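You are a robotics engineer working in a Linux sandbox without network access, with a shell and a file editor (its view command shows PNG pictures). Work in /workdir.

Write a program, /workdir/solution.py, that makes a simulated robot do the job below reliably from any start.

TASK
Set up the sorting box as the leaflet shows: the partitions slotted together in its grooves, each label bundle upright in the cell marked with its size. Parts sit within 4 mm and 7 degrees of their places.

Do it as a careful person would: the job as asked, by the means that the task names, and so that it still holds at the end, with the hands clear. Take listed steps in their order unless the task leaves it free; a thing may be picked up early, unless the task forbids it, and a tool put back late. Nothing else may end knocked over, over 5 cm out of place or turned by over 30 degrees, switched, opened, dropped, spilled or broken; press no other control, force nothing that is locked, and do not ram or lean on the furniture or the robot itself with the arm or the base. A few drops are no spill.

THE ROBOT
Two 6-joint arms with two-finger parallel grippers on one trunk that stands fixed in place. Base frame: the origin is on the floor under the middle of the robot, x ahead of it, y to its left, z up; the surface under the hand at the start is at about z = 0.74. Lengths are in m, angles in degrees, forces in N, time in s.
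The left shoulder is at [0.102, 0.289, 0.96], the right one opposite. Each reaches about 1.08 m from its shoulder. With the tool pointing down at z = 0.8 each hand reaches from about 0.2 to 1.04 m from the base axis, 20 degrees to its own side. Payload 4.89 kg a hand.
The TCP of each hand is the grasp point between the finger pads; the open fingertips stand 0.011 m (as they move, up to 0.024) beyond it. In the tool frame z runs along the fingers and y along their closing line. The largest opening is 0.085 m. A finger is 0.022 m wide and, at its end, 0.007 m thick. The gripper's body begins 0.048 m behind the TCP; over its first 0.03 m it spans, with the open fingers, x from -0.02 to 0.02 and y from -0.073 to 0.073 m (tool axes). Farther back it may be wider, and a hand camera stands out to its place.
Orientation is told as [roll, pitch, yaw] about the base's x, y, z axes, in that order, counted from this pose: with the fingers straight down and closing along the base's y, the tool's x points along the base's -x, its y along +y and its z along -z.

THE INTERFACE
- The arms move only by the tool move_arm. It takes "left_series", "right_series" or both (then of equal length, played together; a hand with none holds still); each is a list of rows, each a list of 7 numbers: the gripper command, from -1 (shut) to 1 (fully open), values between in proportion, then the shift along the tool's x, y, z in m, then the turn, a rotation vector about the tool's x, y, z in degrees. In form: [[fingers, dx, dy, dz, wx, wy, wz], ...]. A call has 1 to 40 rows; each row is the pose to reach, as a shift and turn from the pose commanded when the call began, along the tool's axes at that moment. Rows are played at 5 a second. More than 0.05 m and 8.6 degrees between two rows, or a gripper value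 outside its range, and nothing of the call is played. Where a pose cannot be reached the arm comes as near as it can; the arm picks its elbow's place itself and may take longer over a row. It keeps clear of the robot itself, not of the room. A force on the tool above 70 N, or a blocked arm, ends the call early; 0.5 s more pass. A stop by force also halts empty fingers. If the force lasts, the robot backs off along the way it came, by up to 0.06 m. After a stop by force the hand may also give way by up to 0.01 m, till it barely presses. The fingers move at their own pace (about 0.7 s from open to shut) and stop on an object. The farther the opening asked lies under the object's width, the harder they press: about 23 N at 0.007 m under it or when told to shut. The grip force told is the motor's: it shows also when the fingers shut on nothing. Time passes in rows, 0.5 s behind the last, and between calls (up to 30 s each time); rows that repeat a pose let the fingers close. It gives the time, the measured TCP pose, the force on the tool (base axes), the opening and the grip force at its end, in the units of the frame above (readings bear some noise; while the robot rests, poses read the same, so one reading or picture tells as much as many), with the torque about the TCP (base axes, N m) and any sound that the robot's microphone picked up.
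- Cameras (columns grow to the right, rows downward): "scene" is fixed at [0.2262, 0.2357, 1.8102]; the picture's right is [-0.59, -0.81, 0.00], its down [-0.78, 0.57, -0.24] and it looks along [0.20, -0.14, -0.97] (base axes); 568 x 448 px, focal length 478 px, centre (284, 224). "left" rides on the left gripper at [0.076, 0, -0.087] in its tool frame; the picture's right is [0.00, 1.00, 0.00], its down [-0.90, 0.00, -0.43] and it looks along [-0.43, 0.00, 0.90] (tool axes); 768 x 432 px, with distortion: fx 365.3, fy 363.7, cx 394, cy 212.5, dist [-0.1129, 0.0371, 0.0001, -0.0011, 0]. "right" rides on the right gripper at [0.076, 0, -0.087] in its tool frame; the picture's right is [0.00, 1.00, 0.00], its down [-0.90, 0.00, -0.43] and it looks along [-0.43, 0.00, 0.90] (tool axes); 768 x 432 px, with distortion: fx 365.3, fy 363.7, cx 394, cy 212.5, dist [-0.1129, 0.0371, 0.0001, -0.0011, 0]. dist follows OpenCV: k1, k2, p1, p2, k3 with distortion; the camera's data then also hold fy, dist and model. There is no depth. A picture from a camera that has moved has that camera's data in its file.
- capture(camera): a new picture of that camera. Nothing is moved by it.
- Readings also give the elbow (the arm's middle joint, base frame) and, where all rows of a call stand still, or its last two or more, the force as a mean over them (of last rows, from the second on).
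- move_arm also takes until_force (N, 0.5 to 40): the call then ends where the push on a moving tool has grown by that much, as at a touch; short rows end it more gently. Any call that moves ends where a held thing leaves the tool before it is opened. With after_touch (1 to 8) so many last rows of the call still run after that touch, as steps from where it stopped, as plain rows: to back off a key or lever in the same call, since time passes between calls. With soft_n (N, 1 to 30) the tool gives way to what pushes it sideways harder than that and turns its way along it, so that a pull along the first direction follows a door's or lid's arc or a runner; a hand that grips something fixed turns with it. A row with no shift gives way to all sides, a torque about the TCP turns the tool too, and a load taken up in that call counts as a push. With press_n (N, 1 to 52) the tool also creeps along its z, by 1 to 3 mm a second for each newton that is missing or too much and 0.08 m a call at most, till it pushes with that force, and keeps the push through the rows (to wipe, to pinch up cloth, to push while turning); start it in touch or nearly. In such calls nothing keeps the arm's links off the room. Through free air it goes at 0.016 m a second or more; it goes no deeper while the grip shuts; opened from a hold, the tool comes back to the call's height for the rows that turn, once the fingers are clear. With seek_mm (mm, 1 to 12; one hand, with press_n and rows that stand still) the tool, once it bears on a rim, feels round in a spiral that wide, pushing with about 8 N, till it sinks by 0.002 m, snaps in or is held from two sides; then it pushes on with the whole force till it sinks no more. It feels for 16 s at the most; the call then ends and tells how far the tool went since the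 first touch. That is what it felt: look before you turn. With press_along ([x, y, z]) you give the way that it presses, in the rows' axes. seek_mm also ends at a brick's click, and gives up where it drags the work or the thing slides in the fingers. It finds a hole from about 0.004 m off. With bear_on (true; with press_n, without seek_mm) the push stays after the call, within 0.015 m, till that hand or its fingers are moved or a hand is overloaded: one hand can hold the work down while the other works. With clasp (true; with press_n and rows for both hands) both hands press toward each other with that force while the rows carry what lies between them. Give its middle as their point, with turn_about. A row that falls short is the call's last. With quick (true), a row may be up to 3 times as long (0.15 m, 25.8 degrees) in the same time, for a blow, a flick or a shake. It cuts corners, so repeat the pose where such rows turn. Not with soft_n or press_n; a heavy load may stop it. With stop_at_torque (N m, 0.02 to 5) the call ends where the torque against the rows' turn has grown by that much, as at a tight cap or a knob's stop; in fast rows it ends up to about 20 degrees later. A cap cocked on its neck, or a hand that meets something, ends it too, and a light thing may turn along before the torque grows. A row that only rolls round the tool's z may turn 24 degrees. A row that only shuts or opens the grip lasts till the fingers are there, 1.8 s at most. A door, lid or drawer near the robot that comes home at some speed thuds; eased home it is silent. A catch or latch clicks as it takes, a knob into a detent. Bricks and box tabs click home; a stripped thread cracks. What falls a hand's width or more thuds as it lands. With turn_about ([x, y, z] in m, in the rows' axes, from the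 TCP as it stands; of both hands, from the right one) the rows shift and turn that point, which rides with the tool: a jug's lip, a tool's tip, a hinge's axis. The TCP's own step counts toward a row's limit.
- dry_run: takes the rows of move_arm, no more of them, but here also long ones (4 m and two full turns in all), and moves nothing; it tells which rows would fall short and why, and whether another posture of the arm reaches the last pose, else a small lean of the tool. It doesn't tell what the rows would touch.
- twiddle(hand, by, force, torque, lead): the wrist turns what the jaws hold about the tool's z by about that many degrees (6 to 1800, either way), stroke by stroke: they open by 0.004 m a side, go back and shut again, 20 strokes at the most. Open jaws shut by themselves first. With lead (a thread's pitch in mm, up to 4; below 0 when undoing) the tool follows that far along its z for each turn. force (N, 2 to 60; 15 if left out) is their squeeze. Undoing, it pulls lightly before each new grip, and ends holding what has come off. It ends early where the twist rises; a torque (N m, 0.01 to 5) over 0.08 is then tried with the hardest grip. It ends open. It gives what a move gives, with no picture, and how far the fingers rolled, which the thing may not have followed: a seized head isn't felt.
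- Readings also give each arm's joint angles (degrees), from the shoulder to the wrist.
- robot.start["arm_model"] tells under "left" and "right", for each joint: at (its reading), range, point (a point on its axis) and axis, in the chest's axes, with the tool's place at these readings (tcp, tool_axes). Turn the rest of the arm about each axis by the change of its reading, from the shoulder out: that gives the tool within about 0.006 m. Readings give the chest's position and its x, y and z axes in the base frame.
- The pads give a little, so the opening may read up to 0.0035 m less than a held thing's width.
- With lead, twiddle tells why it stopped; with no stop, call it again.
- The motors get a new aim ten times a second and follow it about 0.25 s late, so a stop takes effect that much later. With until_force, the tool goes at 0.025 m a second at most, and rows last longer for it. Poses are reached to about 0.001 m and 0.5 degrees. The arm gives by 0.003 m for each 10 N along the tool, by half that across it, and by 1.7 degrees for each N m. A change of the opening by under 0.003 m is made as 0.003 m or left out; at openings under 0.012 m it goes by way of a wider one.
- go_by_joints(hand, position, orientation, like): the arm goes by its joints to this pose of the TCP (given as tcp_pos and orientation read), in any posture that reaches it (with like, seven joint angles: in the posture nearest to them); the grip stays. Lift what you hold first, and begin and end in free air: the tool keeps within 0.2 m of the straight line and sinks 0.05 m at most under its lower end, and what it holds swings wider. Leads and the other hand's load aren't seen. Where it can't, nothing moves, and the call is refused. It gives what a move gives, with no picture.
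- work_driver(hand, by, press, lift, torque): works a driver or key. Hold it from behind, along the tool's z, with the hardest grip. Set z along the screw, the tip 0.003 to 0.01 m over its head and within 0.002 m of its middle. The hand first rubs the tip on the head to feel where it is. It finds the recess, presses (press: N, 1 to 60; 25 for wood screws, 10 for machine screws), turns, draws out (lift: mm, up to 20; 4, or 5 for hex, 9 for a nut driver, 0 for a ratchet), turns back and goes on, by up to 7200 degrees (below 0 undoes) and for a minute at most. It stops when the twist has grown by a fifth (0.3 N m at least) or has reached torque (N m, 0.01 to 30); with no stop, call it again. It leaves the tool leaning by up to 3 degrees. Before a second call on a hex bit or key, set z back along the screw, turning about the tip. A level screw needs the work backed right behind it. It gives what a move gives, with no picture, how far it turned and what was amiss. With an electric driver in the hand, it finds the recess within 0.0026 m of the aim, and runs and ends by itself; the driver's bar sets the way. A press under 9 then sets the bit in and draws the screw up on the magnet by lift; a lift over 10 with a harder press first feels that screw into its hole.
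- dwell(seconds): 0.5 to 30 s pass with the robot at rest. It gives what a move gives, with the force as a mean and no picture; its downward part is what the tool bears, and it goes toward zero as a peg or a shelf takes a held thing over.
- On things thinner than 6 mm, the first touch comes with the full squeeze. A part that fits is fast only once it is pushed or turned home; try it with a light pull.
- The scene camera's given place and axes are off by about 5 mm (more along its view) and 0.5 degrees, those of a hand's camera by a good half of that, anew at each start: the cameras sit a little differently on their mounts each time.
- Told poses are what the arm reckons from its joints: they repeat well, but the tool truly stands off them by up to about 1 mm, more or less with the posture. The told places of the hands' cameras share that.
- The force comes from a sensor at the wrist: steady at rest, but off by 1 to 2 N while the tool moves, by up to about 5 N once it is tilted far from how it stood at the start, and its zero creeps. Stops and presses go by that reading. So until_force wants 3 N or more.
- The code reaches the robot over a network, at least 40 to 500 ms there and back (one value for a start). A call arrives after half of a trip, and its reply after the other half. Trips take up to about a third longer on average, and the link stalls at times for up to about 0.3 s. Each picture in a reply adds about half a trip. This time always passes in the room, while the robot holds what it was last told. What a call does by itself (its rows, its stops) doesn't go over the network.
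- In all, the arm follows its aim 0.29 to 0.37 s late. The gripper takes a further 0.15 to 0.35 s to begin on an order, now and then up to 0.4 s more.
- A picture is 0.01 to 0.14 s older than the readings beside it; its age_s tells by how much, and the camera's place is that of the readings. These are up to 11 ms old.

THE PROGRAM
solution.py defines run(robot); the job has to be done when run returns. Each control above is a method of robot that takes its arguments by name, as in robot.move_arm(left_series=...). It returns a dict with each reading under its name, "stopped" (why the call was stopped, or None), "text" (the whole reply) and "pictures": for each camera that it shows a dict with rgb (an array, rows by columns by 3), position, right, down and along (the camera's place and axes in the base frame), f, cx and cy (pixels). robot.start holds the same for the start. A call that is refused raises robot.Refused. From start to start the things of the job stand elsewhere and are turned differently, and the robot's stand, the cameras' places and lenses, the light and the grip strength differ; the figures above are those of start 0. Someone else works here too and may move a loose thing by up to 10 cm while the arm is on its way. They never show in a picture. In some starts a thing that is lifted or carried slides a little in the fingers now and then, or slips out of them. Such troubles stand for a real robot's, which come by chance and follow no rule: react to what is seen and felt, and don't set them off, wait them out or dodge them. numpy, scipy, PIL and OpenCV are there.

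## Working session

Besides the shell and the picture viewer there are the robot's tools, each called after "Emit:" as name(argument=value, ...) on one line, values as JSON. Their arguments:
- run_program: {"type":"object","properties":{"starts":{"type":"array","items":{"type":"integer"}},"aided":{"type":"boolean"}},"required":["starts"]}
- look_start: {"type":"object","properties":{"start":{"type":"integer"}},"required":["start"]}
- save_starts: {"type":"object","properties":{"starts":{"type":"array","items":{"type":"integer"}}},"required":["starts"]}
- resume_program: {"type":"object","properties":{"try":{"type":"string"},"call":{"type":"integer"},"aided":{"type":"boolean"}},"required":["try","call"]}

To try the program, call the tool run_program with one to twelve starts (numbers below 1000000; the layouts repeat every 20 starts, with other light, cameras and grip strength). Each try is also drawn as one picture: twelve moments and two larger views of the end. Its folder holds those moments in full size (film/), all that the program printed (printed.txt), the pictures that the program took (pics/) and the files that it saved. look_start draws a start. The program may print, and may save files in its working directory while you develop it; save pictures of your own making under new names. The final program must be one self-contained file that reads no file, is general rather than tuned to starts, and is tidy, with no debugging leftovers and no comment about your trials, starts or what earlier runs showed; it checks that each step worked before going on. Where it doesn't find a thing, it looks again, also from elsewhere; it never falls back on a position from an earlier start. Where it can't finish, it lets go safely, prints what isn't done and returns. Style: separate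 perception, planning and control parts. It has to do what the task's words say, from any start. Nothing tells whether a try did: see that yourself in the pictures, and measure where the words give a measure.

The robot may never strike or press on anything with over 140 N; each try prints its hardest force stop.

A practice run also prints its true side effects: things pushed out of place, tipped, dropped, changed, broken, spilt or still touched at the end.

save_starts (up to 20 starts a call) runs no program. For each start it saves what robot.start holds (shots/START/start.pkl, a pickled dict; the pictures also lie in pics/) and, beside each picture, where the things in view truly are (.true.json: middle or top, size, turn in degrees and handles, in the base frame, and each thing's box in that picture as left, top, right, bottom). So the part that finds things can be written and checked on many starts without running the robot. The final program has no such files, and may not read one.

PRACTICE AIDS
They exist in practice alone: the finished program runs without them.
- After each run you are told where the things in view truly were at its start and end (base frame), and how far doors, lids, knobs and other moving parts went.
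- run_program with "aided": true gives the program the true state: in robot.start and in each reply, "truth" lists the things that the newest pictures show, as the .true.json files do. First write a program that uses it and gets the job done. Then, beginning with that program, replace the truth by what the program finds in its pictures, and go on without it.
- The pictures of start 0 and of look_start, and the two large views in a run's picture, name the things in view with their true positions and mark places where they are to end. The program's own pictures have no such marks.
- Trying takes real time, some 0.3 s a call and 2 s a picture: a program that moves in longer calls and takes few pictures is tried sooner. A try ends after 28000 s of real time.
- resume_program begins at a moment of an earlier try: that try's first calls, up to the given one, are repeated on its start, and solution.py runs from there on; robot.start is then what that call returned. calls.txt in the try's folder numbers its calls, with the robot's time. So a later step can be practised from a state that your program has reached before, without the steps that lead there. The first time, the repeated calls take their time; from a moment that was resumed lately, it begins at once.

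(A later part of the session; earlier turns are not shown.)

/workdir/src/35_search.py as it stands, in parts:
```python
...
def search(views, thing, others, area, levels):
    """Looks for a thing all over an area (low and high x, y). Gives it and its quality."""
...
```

```bash
cd /workdir && cat > dev/reachmap.py <<'E'
import sys,re
row=[]
for l in open(sys.argv[1]):
    if l.startswith('##'): print(l.strip()); continue
    if not l.startswith('['): continue
    t=l.split("'text': ")[1].split("', '")[0]
    if 'every row' in t: c='ok'
    else:
        why=re.search(r'row \d+: ([^;]*);',t); s=re.search(r'short by ([\d.]+) m and ([\d.]+)',t)
        c=''.join(w[0] for w in why.group(1).split()[-3:])+':%d/%d'%(float(s.group(1))*1e3,float(s.group(2)))
    row.append('%-12s'%c)
    if len(row)==int(sys.argv[2]): print(l[:6],*row); row=[]
E
f=$(ls runs/*_start43/reach.txt | tail -1); python dev/reachmap.py $f 6; grep -o "row [0-9]*: [^;]*;" $f | cut -d: -f2 | sort | uniq -c; tail -8 $f | cut -c1-400
```

```text
## y0
[0.22  toa:47/0     toa:82/0     toa:7/0      ok           ok           ok          
[0.28  toa:34/0     toa:29/0     ok           ok           ok           ok          
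[0.34  ok           ok           ok           ok           ok           ok          
[0.4   ok           ok           ok           ok           ok           ok          
[0.46  ok           ok           ok           ok           ok           ok          
## y-90
[0.22  toa:26/6     toa:71/18    ok           ok           ok           ok          
[0.28  ok           ok           ok           ok           ok           ok          
[0.34  ok           ok           ok           ok           ok           ok          
[0.4   ok           ok           ok           ok           ok           ok          
[0.46  ok           ok           ok           ok           ok           ok          
## lean-y
[0.22  ats:65/15    toa:45/12    toa:45/14    toa:25/9     ok           ok          
[0.28  ats:72/17    ok           ok           ok           ok           ok          
[0.34  ats:80/20    ats:15/4     ok           ok           ok           ok          
[0.4   ats:14/3     ats:29/9     ok           ok           ok           ok          
[0.46  ats:28/7     ats:46/15    ok           ok           ok           ok          
## lean+y
[0.22  toa:69/16    ok           ok           ok           ok           trb:59/20   
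[0.28  ok           ok           ok           ok           ok           trb:25/10   
[0.34  ok           ok           ok           ok           ok           ok          
[0.4   ok           ok           ok           ok           ok           ok          
[0.46  ok           ok           ok           ok           ok           ok          
## lean-x
[0.22  toa:85/8     toa:29/3     toa:56/8     trb:5/1      trb:4/1      trb:5/1     
[0.28  toa:57/6     toa:8/1      toa:44/7     ok           ok           ok          
[0.34  toa:27/3     toa:72/10    toa:26/4     ok           ok           ok          
[0.4   toa:61/7     toa:38/5     ok           ok           ok           ok          
[0.46  ok           ok           ok           ok           ok           ok          
     16  joint 3 at its end (1 is at the shoulder);
     45  the arm would meet the other arm;
     10  the arm would meet the robot's body;
right_ft_torque: [-0.04, 0.02, 0.0]
right_opening: 0.0853
right_grasp_force: 0.1
right_joint angles: [-27.7, -9.0, 0.0, 97.2, 88.5, 90.1, -47.5]
right_elbow: [0.0039, -0.3831, 1.38]
left joints allow a turn about the tool's z of: [0.0, 0.0]
chest position: [0.0001, -0.0001, 0.9601]
chest axes: [[1.0, 0.0, 0.0], [0.0, 1.0, 0.0], [0.0, 0.0, 1.0]]
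```

```bash
cd /workdir && ls -la . src dev runs && wc -l src/*.py
```

```text
.:
total 104
drwxr-xr-x  9 agent agent  4096 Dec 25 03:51 .
drwxr-xr-x 22 root  root   4096 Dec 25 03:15 ..
drwxr-xr-x  2 agent agent  4096 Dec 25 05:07 dev
drwxr-xr-x  2 agent agent  4096 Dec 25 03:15 pics
drwxr-xr-x 24 agent agent  4096 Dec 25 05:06 runs
drwxr-xr-x 22 agent agent  4096 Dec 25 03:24 shots
-rw-r--r--  1 agent agent 61776 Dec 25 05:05 solution.py
drwxr-xr-x  2 agent agent  4096 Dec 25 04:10 src
drwxr-xr-x  3 agent agent  4096 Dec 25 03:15 start0
drwxr-xr-x  2 agent agent  4096 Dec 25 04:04 tmp

dev:
total 72
drwxr-xr-x 2 agent agent 4096 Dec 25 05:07 .
drwxr-xr-x 9 agent agent 4096 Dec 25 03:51 ..
-rw-r--r-- 1 agent agent 1456 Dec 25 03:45 base.py
-rwxr-xr-x 1 agent agent  189 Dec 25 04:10 build.sh
-rw-r--r-- 1 agent agent 2850 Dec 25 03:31 cal0.py
-rw-r--r-- 1 agent agent 2024 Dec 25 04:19 common.py
-rw-r--r-- 1 agent agent 4239 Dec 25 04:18 debug.py
-rwxr-xr-x 1 agent agent  364 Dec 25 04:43 lg.sh
-rw-r--r-- 1 agent agent  730 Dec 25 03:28 mont.py
-rw-r--r-- 1 agent agent  525 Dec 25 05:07 reachmap.py
-rw-r--r-- 1 agent agent 1203 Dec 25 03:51 t1.py
-rw-r--r-- 1 agent agent 2628 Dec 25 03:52 t2.py
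-rw-r--r-- 1 agent agent 1731 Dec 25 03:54 t3.py
-rw-r--r-- 1 agent agent 1162 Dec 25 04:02 t4.py
-rw-r--r-- 1 agent agent 1637 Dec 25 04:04 t5.py
-rw-r--r-- 1 agent agent 1225 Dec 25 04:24 t6.py
-rw-r--r-- 1 agent agent 1651 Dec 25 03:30 vis.py

runs:
total 96
drwxr-xr-x 24 agent agent 4096 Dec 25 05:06 .
drwxr-xr-x  9 agent agent 4096 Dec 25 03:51 ..
drwxr-xr-x  4 agent agent 4096 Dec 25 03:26 002_start0
drwxr-xr-x  4 agent agent 4096 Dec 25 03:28 003_start0
drwxr-xr-x  4 agent agent 4096 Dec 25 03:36 004_start0
drwxr-xr-x  4 agent agent 4096 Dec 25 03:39 005_start0
drwxr-xr-x  4 agent agent 4096 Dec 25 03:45 006_start22
drwxr-xr-x  4 agent agent 4096 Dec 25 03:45 006_start23
drwxr-xr-x  4 agent agent 4096 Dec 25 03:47 007_start22
drwxr-xr-x  4 agent agent 4096 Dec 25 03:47 007_start23
drwxr-xr-x  4 agent agent 4096 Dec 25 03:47 007_start24
drwxr-xr-x  4 agent agent 4096 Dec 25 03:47 007_start25
drwxr-xr-x  4 agent agent 4096 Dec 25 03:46 007_start29
drwxr-xr-x  4 agent agent 4096 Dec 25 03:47 007_start35
drwxr-xr-x  4 agent agent 4096 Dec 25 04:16 008_start27
drwxr-xr-x  4 agent agent 4096 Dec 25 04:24 009_start27
drwxr-xr-x  4 agent agent 4096 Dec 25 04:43 010_start27
drwxr-xr-x  4 agent agent 4096 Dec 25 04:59 011_start40
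drwxr-xr-x  4 agent agent 4096 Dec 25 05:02 011_start42
drwxr-xr-x  4 agent agent 4096 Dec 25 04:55 011_start43
drwxr-xr-x  4 agent agent 4096 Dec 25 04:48 011_start45
drwxr-xr-x  4 agent agent 4096 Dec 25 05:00 011_start46
drwxr-xr-x  4 agent agent 4096 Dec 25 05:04 011_start54
drwxr-xr-x  4 agent agent 4096 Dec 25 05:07 012_start43

src:
total 84
drwxr-xr-x 2 agent agent  4096 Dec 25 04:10 .
drwxr-xr-x 9 agent agent  4096 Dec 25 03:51 ..
-rw-r--r-- 1 agent agent  4460 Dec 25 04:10 10_geometry.py
-rw-r--r-- 1 agent agent  9744 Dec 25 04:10 20_models.py
-rw-r--r-- 1 agent agent 11196 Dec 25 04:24 30_view.py
-rw-r--r-- 1 agent agent  9215 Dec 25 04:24 35_search.py
-rw-r--r-- 1 agent agent  6087 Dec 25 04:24 38_scene.py
-rw-r--r-- 1 agent agent  7480 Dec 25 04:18 40_plan.py
-rw-r--r-- 1 agent agent  3243 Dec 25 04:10 50_control.py
-rw-r--r-- 1 agent agent  9369 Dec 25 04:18 60_job.py
  149 src/10_geometry.py
  194 src/20_models.py
  223 src/30_view.py
  176 src/35_search.py
  134 src/38_scene.py
  151 src/40_plan.py
   67 src/50_control.py
  218 src/60_job.py
 1312 total
```

```bash
cd /workdir && cat src/10_geometry.py src/20_models.py src/30_view.py
```

```text
"""Sets up the label sorting box: partitions into the grooves, label bundles into their cells.

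Parts of this file: geometry, models of the things, perception, planning, control, the job.
Poses are 4 x 4 matrices, lengths are in metres and angles in degrees unless said otherwise.
"""
import collections
import functools
import itertools

import cv2
import numpy as np
from scipy.spatial.transform import Rotation

MM = 1e-3
X, Y, Z = np.eye(3)
TOOL_DOWN = np.diag([-1.0, 1.0, -1.0])


# ======================================================================================
# Geometry
# ======================================================================================

def turn(axis, degrees):
    return Rotation.from_rotvec(np.multiply(axis, degrees), degrees=True).as_matrix()


def pose(position=(0, 0, 0), rotation=np.eye(3)):
    result = np.eye(4)
    result[:3, :3], result[:3, 3] = rotation, position
    return result


def inverse(p):
    return pose(-p[:3, :3].T @ p[:3, 3], p[:3, :3].T)


def apply(p, points):
    return np.asarray(points) @ p[:3, :3].T + p[:3, 3]


def shifted(p, shift):
    """The pose moved along the base axes."""
    return pose(p[:3, 3] + shift, p[:3, :3])


def raised(p, height):
    return shifted(p, Z * height)


def backed(tool, distance):
    """The tool pose drawn back along the fingers."""
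    return tool @ pose(-Z * distance)


def half_turned(p):
    return p @ pose(rotation=turn(Z, 180))


def to_twist(p):
    """Shift and rotation vector (radians) of a pose."""
    return np.r_[p[:3, 3], Rotation.from_matrix(p[:3, :3]).as_rotvec()]


def from_twist(twist):
    return pose(twist[:3], Rotation.from_rotvec(twist[3:]).as_matrix())


def gap(a, b):
    """Distance and angle between two poses."""
    twist = to_twist(inverse(a) @ b)
    return np.linalg.norm(twist[:3]), np.degrees(np.linalg.norm(twist[3:]))


def unit(vectors):
    return vectors / (np.linalg.norm(vectors, axis=-1, keepdims=True) + 1e-12)


def angle_between(a, b):
    return np.degrees(np.arccos(np.clip(unit(a) @ unit(b), -1, 1)))


def heading(vector):
    return np.degrees(np.arctan2(vector[1], vector[0]))


def wrapped(degrees):
    return (degrees + 180) % 360 - 180


def tool_rotation(yaw, pitch=0):
    return turn(Z, yaw) @ turn(Y, pitch) @ TOOL_DOWN


def lean_and_yaw(tool):
    """A tool pose's lean from straight down, as a rotation vector, and its yaw before leaning."""
    lean = unit(np.cross(-Z, tool[:3, 2])) * angle_between(-Z, tool[:3, 2])
    return lean, heading(turn(lean, 1).T @ -tool[:3, 0])


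def spread(millimetres, degrees):
    """Standard deviations of a twist."""
    return np.r_[np.broadcast_to(millimetres, 3) * MM, np.radians(np.broadcast_to(degrees, 3))]


def block(xs, ys, zs):
    """A cuboid as its low and its high corner, from its spans in millimetres."""
    return np.sort(np.array([xs, ys, zs], float).T, axis=0) * MM


def corners(cuboid):
    return np.array(list(itertools.product(*cuboid.T)))


def first_hit(frame, blocks, eye, targets, grow=0.0):
    """How far along the way from the eye to each target a block is met (1 is the target)."""
    local = inverse(frame)
    start = apply(local, eye)
    way = apply(local, targets) - start
    way[np.abs(way) < 1e-9] = 1e-9
    nearest = np.full(way.shape[:-1], np.inf)
    for low, high in blocks:
        a, b = (low - grow - start) / way, (high + grow - start) / way
        enter, leave = np.minimum(a, b).max(-1), np.maximum(a, b).min(-1)
        nearest = np.where((enter < leave) & (enter > 0), np.minimum(nearest, enter), nearest)
    return nearest


def distance_to(frame, blocks, points):
    """Signed distance of each point from the nearest block."""
    local = apply(inverse(frame), points)
    nearest = np.full(local.shape[:-1], np.inf)
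    for low, high in blocks:
        outside = np.maximum(low - local, local - high)
        signed = np.linalg.norm(np.maximum(outside, 0), axis=-1) + np.minimum(outside.max(-1), 0)
        nearest = np.minimum(nearest, signed)
    return nearest


def skin(blocks, step):
    """Points on the faces of the blocks, at most a step apart."""
    points = []
    for low, high in blocks:
        counts = np.ceil((high - low) / step).astype(int) + 1
        index = np.indices(counts).reshape(3, -1).T
        on_face = ((index == 0) | (index == counts - 1)).any(1)
        points.append(low + (high - low) * index[on_face] / (counts - 1))
    return np.vstack(points)


# ======================================================================================
# Models of the things (given in millimetres)
# ======================================================================================

SIZES = {"S": "yellow", "M": "green", "L": "blue", "XL": "red", "XXL": "orange", "XXXL": "white"}
CELLS = dict(zip(SIZES, [(x, y) for y in (18, -18) for x in (-48, 0, 48)]))
# Ranges of hue (degrees), saturation and brightness under white light.
COLOUR_RANGES = {
    "yellow": ((41, 53), (0.48, 1), (30, 999)), "green": ((124, 142), (0.34, 1), (22, 999)),
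    "blue": ((207, 227), (0.42, 1), (25, 999)), "red": ((-7, 12), (0.42, 1), (25, 999)),
    "orange": ((22, 32), (0.64, 1), (35, 999)), "white": ((-999, 999), (0, 0.15), (80, 999)),
    "black": ((-999, 999), (0, 0.16), (0, 62)), "wood": ((19, 38), (0.27, 0.62), (45, 999)),
    "pale wood": ((34, 46), (0.17, 0.48), (55, 999)), "dark wood": ((15, 27), (0.24, 0.66), (25, 125)),
    "mat": ((151, 169), (0.2, 0.42), (20, 999)), "table": ((-999, 999), (0, 0.17), (68, 999))}
COLOURS = list(COLOUR_RANGES)
FLOOR, RIM = 12 * MM, 46 * MM
CROSS_GROOVES = (-24 * MM, 24 * MM)
BUNDLE_HALF = np.array([21, 15, 24]) * MM
PLATE, PLATE_HEIGHT, TAB_HEIGHT = 3 * MM, 34 * MM, 9 * MM
TABLE_HEIGHT, BOARD_THICKNESS, RAIL_HEIGHT = 0.74, 9 * MM, 8 * MM


class Shape:
    """What a thing is made of: solid blocks, visible edges and coloured patches.

    rests are the rotations in which it can lie on a level surface; with only one, it never tips.
    """

    def __init__(self, blocks, lines, patches, rests):
        self.blocks, self.lines, self.patches, self.rests = blocks, lines, patches, rests
        self.play = spread(5, (10, 10, 8)) if len(rests) > 1 else spread((5, 5, 0.5), (0.1, 0.1, 8))
        self.corners = np.vstack([corners(b) for b in blocks])
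        self.middle = (self.corners.min(0) + self.corners.max(0)) / 2
        self.skin = skin(blocks, 5 * MM)
        points, tangents, owners = [], [], []
        for number, (a, b) in enumerate(np.array(lines, float) * MM):
            count = max(1, int(np.linalg.norm(b - a) / (2.5 * MM)) - 1)
            points += [a + (b - a) * (k + 1) / (count + 1) for k in range(count)]
            tangents += [unit(b - a)] * count
            owners += [number] * count
        self.edge_points, self.edge_tangents = np.array(points), np.array(tangents)
        self.edge_lines = np.array(owners)
        self.spots = np.vstack([spots for spots, _, _ in patches])
        self.spot_normals = np.vstack([[normal] * len(spots) for spots, normal, _ in patches])
        self.spot_colours = np.hstack([[COLOURS.index(colour)] * len(spots)
                                       for spots, _, colour in patches])
        self.main_colours = np.flatnonzero(np.bincount(self.spot_colours) > len(self.spots) / 4)


def patch(xs, ys, zs, normal, colour):
    return np.array(list(itertools.product(xs, ys, zs)), float) * MM, normal, colour


def loop(points):
    return list(zip(points, points[1:] + points[:1]))


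def rectangle(x, y, half_x, half_y, z):
    return loop([(x + a * half_x, y + b * half_y, z) for a, b in ((1, 1), (-1, 1), (-1, -1), (1, -1))])


def box_shape():
    """Origin in the middle of the underside, x along the rows from S to L."""
    blocks = [block((-79.5, 79.5), (-43.5, 43.5), (0, 12))]
    lines = rectangle(0, 0, 79.5, 43.5, 46) + rectangle(0, 0, 79.5, 43.5, 0)
    patches = []
    for s in (-1, 1):
        blocks += [block((-79.5, 79.5), (s * 34.5, s * 43.5), (0, 46)),
                   block((s * 70.5, s * 79.5), (-43.5, 43.5), (0, 46))]
        lines += [((s * 79.5, y, 0), (s * 79.5, y, 46)) for y in (-43.5, 43.5)]
        lines += [((x - 20, s * 34.5, 46), (x + 20, s * 34.5, 46)) for x in (-48, 0, 48)]
        lines += [((s * 70.5, y - 14, 46), (s * 70.5, y + 14, 46)) for y in (-18, 18)]
        patches += [patch(np.linspace(-76, 76, 14), [s * 40], [46], Z, "wood"),
                    patch([s * 76], np.linspace(-28, 28, 6), [46], Z, "wood")]
    for size, (x, y) in CELLS.items():
        lines += rectangle(x, y, 19, 13, 12.3)
        patches += [patch([x - 15, x - 5, x + 5, x + 15], [y - 10, y + 10], [12.3], Z, SIZES[size])]
    return Shape(blocks, lines, patches, [turn(Z, 0)])


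def bundle_shape(colour):
    """Origin in the middle, z towards the lettered top, x across the coloured band."""
    lines, patches = [], []
    for x in (-21, -15.1, 15.1, 21):
        y, z = (14.7, 23.7) if abs(x) == 21 else (15, 24)
        lines += loop([(x, y, z), (x, -y, z), (x, -y, -z), (x, y, -z)])
    for a, b in itertools.product((-1, 1), repeat=2):
        lines += [((-15, a * 15, b * 24), (15, a * 15, b * 24))]
    for s in (-1, 1):
        patches += [patch([-12, 0, 12], [-12, 12], [s * 24], s * Z, colour),
                    patch([-13, 13], [-7, 7], [s * 24], s * Z, colour),
                    patch([-18, 18], [-12, -4, 4, 12], [s * 24], s * Z, "black"),
                    patch([-12, 0, 12], [s * 15], [-21.5, -9, 9, 22], s * Y, colour),
                    patch([-18, 18], [s * 15], [-21, -10, 0, 10, 21], s * Y, "black"),
                    patch([s * 21], [-12, 0, 12], [-21, -7, 7, 21], s * X, "black")]
    rests = [turn(X, 0), turn(X, 90), turn(Y, 90)]
    return Shape([block((-21, 21), (-15, 15), (-24, 24))], lines, patches, rests)


def partition_shape(half_outline, blocks, colour, patches):
    """Origin in the middle of the lower edge, x along it, z up; the outline is mirrored in x."""
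    outline = half_outline + [(-x, z) for x, z in reversed(half_outline)]
    lines, sides = [], []
    for s in (-1, 1):
        lines += [line for line in loop([(x, s * 1.5, z) for x, z in outline])
                  if np.linalg.norm(np.subtract(*line)) > 6]
        sides += [patch(xs, [s * 1.5], zs, s * Y, colour) for xs, zs in patches]
    tops = [patch(xs, [0], [max(zs) + 2], Z, colour) for xs, zs in patches]
    return Shape(blocks, lines, sides + tops, [turn(X, 0), turn(X, 90), turn(X, -90)])


def holder_shape(half):
    """The two rails between which a partition stands at first."""
    blocks = [block((-half, half), (s * 2, s * 9), (0, 8)) for s in (-1, 1)]
    lines = rectangle(0, 0, half, 9, 8) + rectangle(0, 0, half, 9, 0)
    tops = patch(np.linspace(3 - half, half - 3, 8), [-5.5, 5.5], [8], Z, "wood")
    return Shape(blocks, lines, [tops], [turn(Z, 0)])


def racked_shape(plate, holder):
    """A partition together with its holder."""
    showing = [(spots[spots[:, 2] > RAIL_HEIGHT], *rest) for spots, *rest in plate.patches]
    return Shape(plate.blocks + holder.blocks, plate.lines + holder.lines, showing + holder.patches,
                 holder.rests)


BOX = box_shape()
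BUNDLES = {size: bundle_shape(colour) for size, colour in SIZES.items()}
LONG = partition_shape(
    [(20, 34), (22, 32), (22, 17), (26, 17), (26, 32), (28, 34), (70.5, 34), (73, 31.5), (73, 2),
     (71, 0)],
    [block((-73, 73), (-1.5, 1.5), (0, 34))], "pale wood",
    [([-70, -58, -45, -32, -16, -5, 5, 16, 32, 45, 58, 70], [3, 13, 23, 32])])
CROSS = partition_shape(
    [(11, 43), (14, 34), (34.5, 34), (37, 31.5), (37, 2), (35, 0), (4, 0), (2, 2), (2, 17)],
    [block((-37, 37), (-1.5, 1.5), (0, 34)), block((-12.5, 12.5), (-1.5, 1.5), (34, 43))],
    "dark wood", [([-34, -26, -18, 18, 26, 34], [3, 13, 23, 32]), ([-8, 8], [13, 27, 41])])
HOLDERS = {LONG: holder_shape(60), CROSS: holder_shape(30.5)}
RACKED = {plate: racked_shape(plate, holder) for plate, holder in HOLDERS.items()}

FULL_OPENING = 85 * MM
CAMERA_IN_TOOL = np.array([76, 0, -87]) * MM


def fingertip(opening):
    """How far the fingertips stand beyond the TCP; they swing forward as they close."""
    return np.sqrt(0.0575 ** 2 - (0.037 - (FULL_OPENING - opening) / 2) ** 2) - 0.033


def gripper_blocks(opening):
    """The hand in its tool frame: pads first, then links, palm, wrist and camera."""
    inner, tip = opening / 2 / MM, fingertip(opening) / MM
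    blocks = [block((-11, 11), (s * inner, s * (inner + 7)), (tip - 38, tip)) for s in (-1, 1)]
    for s in (-1, 1):
        blocks += [block((-8, 8), (s * (inner + 7), s * (inner + 13)), (tip - 38, tip - 6)),
                   block((-19, 19), (s * inner, s * (inner + 16)), (tip - 48, tip - 37)),
                   block((-14, 14), (s * inner, s * (inner + 32)), (tip - 58, tip - 43)),
                   block((-19, 19), (s * 0.6 * inner, s * (52 + inner / 2)), (-92, tip - 56))]
    return blocks + [block((-20, 20), (-42, 42), (-103, -48)), block((-56, -30), (-18, 18), (-122, -85)),
                     block((-38, 38), (-38, 38), (-190, -103)), block((64, 98), (-16, 16), (-117, -84))]


class Thing:
    """A shape at a place. A part also has a seat: its pose in the finished box, in the box's axes."""

    def __init__(self, name, shape, place=None, seat=None):
        self.name, self.shape, self.pose, self.seat = name, shape, place, seat

    @property
    def middle(self):
        return apply(self.pose, self.shape.middle)

    @property
    def solid(self):
        return self.pose, self.shape.blocks

    @property
    def heights(self):
        z = apply(self.pose, self.shape.corners)[:, 2]
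        return z.min(), z.max()

    def at(self, place):
        return Thing(self.name, self.shape, place, self.seat)


def parts_in_order():
    """The parts in the order of the leaflet."""
    parts = [Thing("long partition", LONG, seat=pose(Z * FLOOR))]
    parts += [Thing(f"{name} cross partition", CROSS, seat=pose((x, 0, FLOOR), turn(Z, 90)))
              for name, x in zip(("left", "right"), CROSS_GROOVES)]
    return parts + [Thing(f"bundle {size}", BUNDLES[size], seat=pose((x * MM, y * MM, FLOOR + BUNDLE_HALF[2])))
                    for size, (x, y) in CELLS.items()]


# ======================================================================================
# Perception
# ======================================================================================

SURE, LIKELY = 0.8, 0.6    # qualities of a fit
FIRM, ARM_SLACK, MOUNT_SLACK = spread(1e-4, 1e-5), spread(0.25, 0.03), spread(3, 0.3)


class Camera:
    """A hand camera: how it truly sits on its mount and how it tints the picture."""

    def __init__(self):
        self.fix = np.eye(4)
        self.calibrated = False
        self.gains = None


def white_balance(image):
    """Gains that make the table and the leaflet grey, at a standard brightness."""
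    pixels = image[::4, ::4].reshape(-1, 3)
    gains = np.ones(3, np.float32)
    for tint in (0.35, 0.2, 0.12):
        balanced = pixels * gains
        grey = (balanced.min(1) > (1 - tint) * balanced.max(1)) & (pixels.max(1) < 250)
        grey &= pixels.mean(1) > 0.55 * np.percentile(pixels.mean(1), 95)
        if grey.sum() > 200:
            level = np.median(pixels[grey], axis=0)
            gains = level.mean() / level * np.clip(165 / level.mean(), 0.7, 1.5) ** 0.5
    return gains.astype(np.float32)


def colour_evidence(image):
    """For each pixel and colour, from 100 (surely that colour) to -100 (surely not)."""
    hue, saturation, value = cv2.split(cv2.cvtColor(image, cv2.COLOR_RGB2HSV))
    hue = (hue + 60) % 360 - 60
    brightness = np.log(value + 1)
    layers = []
    for hues, saturations, values in COLOUR_RANGES.values():
        noise = 2 / (value + 1)
        excess = np.maximum.reduce([
            np.maximum(hues[0] - hue, hue - hues[1]) / (4 + 60 * noise),
            (np.maximum(saturations[0] - saturation, saturation - saturations[1]) - noise) / 0.06,
            np.maximum(np.log(values[0] + 1) - brightness, brightness - np.log(values[1] + 1)) / 0.2])
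        layers.append((100 - 100 * np.clip(excess, 0, 2)).astype(np.int8))
    return np.stack(layers, -1)


class View:
    """One picture with its place; hands are the grippers that may hide things in it."""

    def __init__(self, picture, camera, hands):
        axes = np.column_stack([picture["right"], picture["down"], picture["along"]])
        self.told = pose(picture["position"], Rotation.from_matrix(axes).as_matrix())
        self.camera, self.hands = camera, hands
        self.pose = self.told @ camera.fix
        self.focal = np.array([picture["f"], picture.get("fy", picture["f"])], np.float32)
        self.centre = np.array([picture["cx"], picture["cy"]], np.float32)
        self.distortion = [float(k) for k in picture.get("dist", np.zeros(5))]
        self.height, self.width = picture["rgb"].shape[:2]
        self.image = cv2.GaussianBlur(picture["rgb"].astype(np.float32), (0, 0), 0.8)
        if camera.gains is None:
            camera.gains = white_balance(self.image)

    def evidence(self):
        return colour_evidence(self.image * self.camera.gains)

    def rays(self):
        """The lines of sight through every fourth pixel, at depth 1 in the camera's axes."""
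        grid = np.stack(np.meshgrid(np.arange(0, self.width, 4), np.arange(0, self.height, 4)), -1) + 1.5
        flat = cv2.undistortPoints(((grid - self.centre) / self.focal).reshape(-1, 1, 2), np.eye(3),
                                   np.array(self.distortion)).reshape(grid.shape)
        return np.dstack([flat, np.ones(grid.shape[:2])])

    def depth_map(self, others):
        """Depth of the hands and the known things at every fourth pixel."""
        targets = apply(self.pose, self.rays)
        depth = np.full(targets.shape[:2], np.inf)
        for solid in self.hands + [other.solid for other in others]:
            depth = np.minimum(depth, first_hit(*solid, self.eye, targets, 0.5 * MM))
        return depth

    @property
    def eye(self):
        return self.pose[:3, 3]

    def pixels(self, local):
        """Pixels of points given in the camera's axes; far outside for what it cannot see."""
        k1, k2, p1, p2, k3 = self.distortion
        depth = np.maximum(local[..., 2], 1e-3)
        x, y = local[..., 0] / depth, local[..., 1] / depth
        r2 = np.minimum(x * x + y * y, 3)
        radial = 1 + r2 * (k1 + r2 * (k2 + r2 * k3))
        bent = np.stack([x * radial + 2 * p1 * x * y + p2 * (r2 + 2 * x * x),
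                         y * radial + 2 * p2 * x * y + p1 * (r2 + 2 * y * y)], -1)
        return np.where((r2 < 3)[..., None], bent * self.focal + self.centre, -1000)

    def project(self, points):
        return self.pixels(apply(inverse(self.pose), points))

    def contains(self, pixels, margin=3):
        return ((pixels[..., 0] >= margin) & (pixels[..., 0] < self.width - 1 - margin)
                & (pixels[..., 1] >= margin) & (pixels[..., 1] < self.height - 1 - margin))

    def colours_at(self, pixels):
        grid = pixels.reshape(len(pixels), -1, 2).astype(np.float32)
        values = cv2.remap(self.image, grid, None, cv2.INTER_CUBIC, borderMode=cv2.BORDER_REPLICATE)
        return values.reshape(pixels.shape[:-1] + (3,))

    def sees(self, thing, points, others):
        """Which of the thing's points lie in the picture with nothing in front of them."""
        seen = self.contains(self.project(points))
        seen &= first_hit(*thing.solid, self.eye, points, -0.45 * MM) > 1
        length = np.linalg.norm(points - self.eye, axis=1)
        for solid in self.hands + [other.solid for other in others]:
            seen &= (1 - first_hit(*solid, self.eye, points, 1 * MM)) * length < 2 * MM
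        return seen


def edge_pixels(view, points, tangents):
    """Where edges are expected in the picture, with the directions along and across them."""
    pixels = view.project(points)
    along = unit(view.project(points + tangents * MM) - pixels)
    return pixels, along, along[:, ::-1] * (1, -1)


def find_edges(view, points, tangents, reach):
    """Looks across each expected edge for the true one. Gives its pixel, normal and contrast."""
    pixels, along, across = edge_pixels(view, points, tangents)
    steps = np.arange(-reach - 1, reach + 1.1, 0.5)
    grid = (pixels[:, None, None] + steps[:, None, None] * across[:, None, None]
            + np.array([-1.5, 0, 1.5])[:, None] * along[:, None, None])
    profile = view.colours_at(grid).mean(2)
    slope, steps = np.linalg.norm(profile[:, 2:] - profile[:, :-2], axis=-1), steps[1:-1]
    inner = slope[:, 1:-1]
    peaks = (inner >= slope[:, :-2]) & (inner > slope[:, 2:])
    merit = peaks * np.sqrt(inner) * np.exp(-0.5 * (steps[1:-1] / reach) ** 2)
    rows, best = np.arange(len(points)), merit.argmax(1)
    a, b, c = (slope[rows, best + k] for k in range(3))
    offset = steps[best + 1] + 0.25 * np.clip((a - c) / (a - 2 * b + c - 1e-9), -1, 1)
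    return pixels + offset[:, None] * across, across, b * peaks[rows, best]


def visible_edges(view, thing, others):
    points = apply(thing.pose, thing.shape.edge_points)
    seen = view.sees(thing, points, [other for other in others if other is not thing])
    return seen, points[seen], thing.shape.edge_tangents[seen] @ thing.pose[:3, :3].T


def align(view, thing, others):
    """Turns a view that may be many pixels off, so that a thing's edges fall on strong ones."""
    pixels, _, across = edge_pixels(view, *visible_edges(view, thing, others)[1:])
    if len(pixels):
        shifts = np.array(list(itertools.product(np.arange(-24, 25, 1.5), repeat=2)))
        moved = pixels + shifts[:, None]
        contrast = np.linalg.norm(view.colours_at(moved + across) - view.colours_at(moved - across), axis=-1)
        x, y = shifts[np.minimum(contrast, 25).mean(1).argmax()] / view.focal
        view.pose = view.pose @ from_twist(np.array([0, 0, 0, y, -x, 0]))


def refine(views, priors, others=(), reaches=(4, 3, 2, 2), slack=FIRM, mount_slack=FIRM):
    """Moves things until their edges lie on those in the pictures.

    priors maps each thing to the spread by which it may leave its pose, in its own axes. With
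    slack each view may give a little as well, and with mount_slack the camera on its mount.
    """
    things, camera = list(priors), views[0].camera
    spreads = np.hstack([*priors.values(), *[slack] * len(views), mount_slack])
    state = np.zeros((len(spreads) // 6, 6))
    starts, mount = [thing.pose for thing in things], camera.fix
    offsets = [inverse(view.told @ view.camera.fix) @ view.pose if slack is FIRM else np.eye(4)
               for view in views]

    def settle():
        for thing, start, twist in zip(things, starts, state):
            thing.pose = start @ from_twist(twist)
        camera.fix = mount @ from_twist(state[-1])
        for view, offset, twist in zip(views, offsets, state[len(things):]):
            view.pose = view.told @ view.camera.fix @ offset @ from_twist(twist)

    for reach in reaches:
        matches = []
        for (i, thing), (j, view) in itertools.product(enumerate(things), enumerate(views)):
            seen, points, tangents = visible_edges(view, thing, [*things, *others])
            if len(points):
                matches.append((i, j, thing.shape.edge_points[seen],
                                *find_edges(view, points, tangents, reach)))
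        for _ in range(3):
            settle()
            normal, pull = np.diag(spreads ** -2.0), -state.ravel() / spreads ** 2
            for i, j, local, found, across, contrast in matches:
                view, points = views[j], apply(things[i].pose, local)
                error = ((view.project(points) - found) * across).sum(1)
                slope = np.stack([((view.project(points + d * 1e-5) - found) * across).sum(1) - error
                                  for d in (X, Y, Z)], 1) / 1e-5
                jacobian = np.zeros((len(points), len(state), 6))
                for k, frame, sign in ((i, things[i].pose, 1), (len(things) + j, view.pose, -1),
                                       (-1, view.pose, -1)):
                    direction = slope @ frame[:3, :3]
                    lever = apply(inverse(frame), points)
                    jacobian[:, k] = sign * np.hstack([direction, np.cross(lever, direction)])
                jacobian = jacobian.reshape(len(points), -1)
                scale = max(0.25 * reach, np.median(np.abs(error)))
                weight = np.clip((contrast - 1.5) / 8, 0, 1) / (1 + (error / scale) ** 2)
                normal += jacobian.T @ (jacobian * weight[:, None])
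                pull -= jacobian.T @ (error * weight)
            scaled = np.linalg.solve(normal * np.outer(spreads, spreads), pull * spreads)
            state += (scaled * spreads).reshape(-1, 6)
        settle()


def edge_support(views, thing, others=()):
    """The share of the thing's visible edge points that the pictures bear out, and their number."""
    hits = []
    for view in views:
        _, points, tangents = visible_edges(view, thing, others)
        if len(points):
            found, _, contrast = find_edges(view, points, tangents, 2)
            hits += list((np.linalg.norm(found - view.project(points), axis=1) < 1.2) & (contrast > 2.5))
    return (np.mean(hits) if hits else 0.0), len(hits)
```

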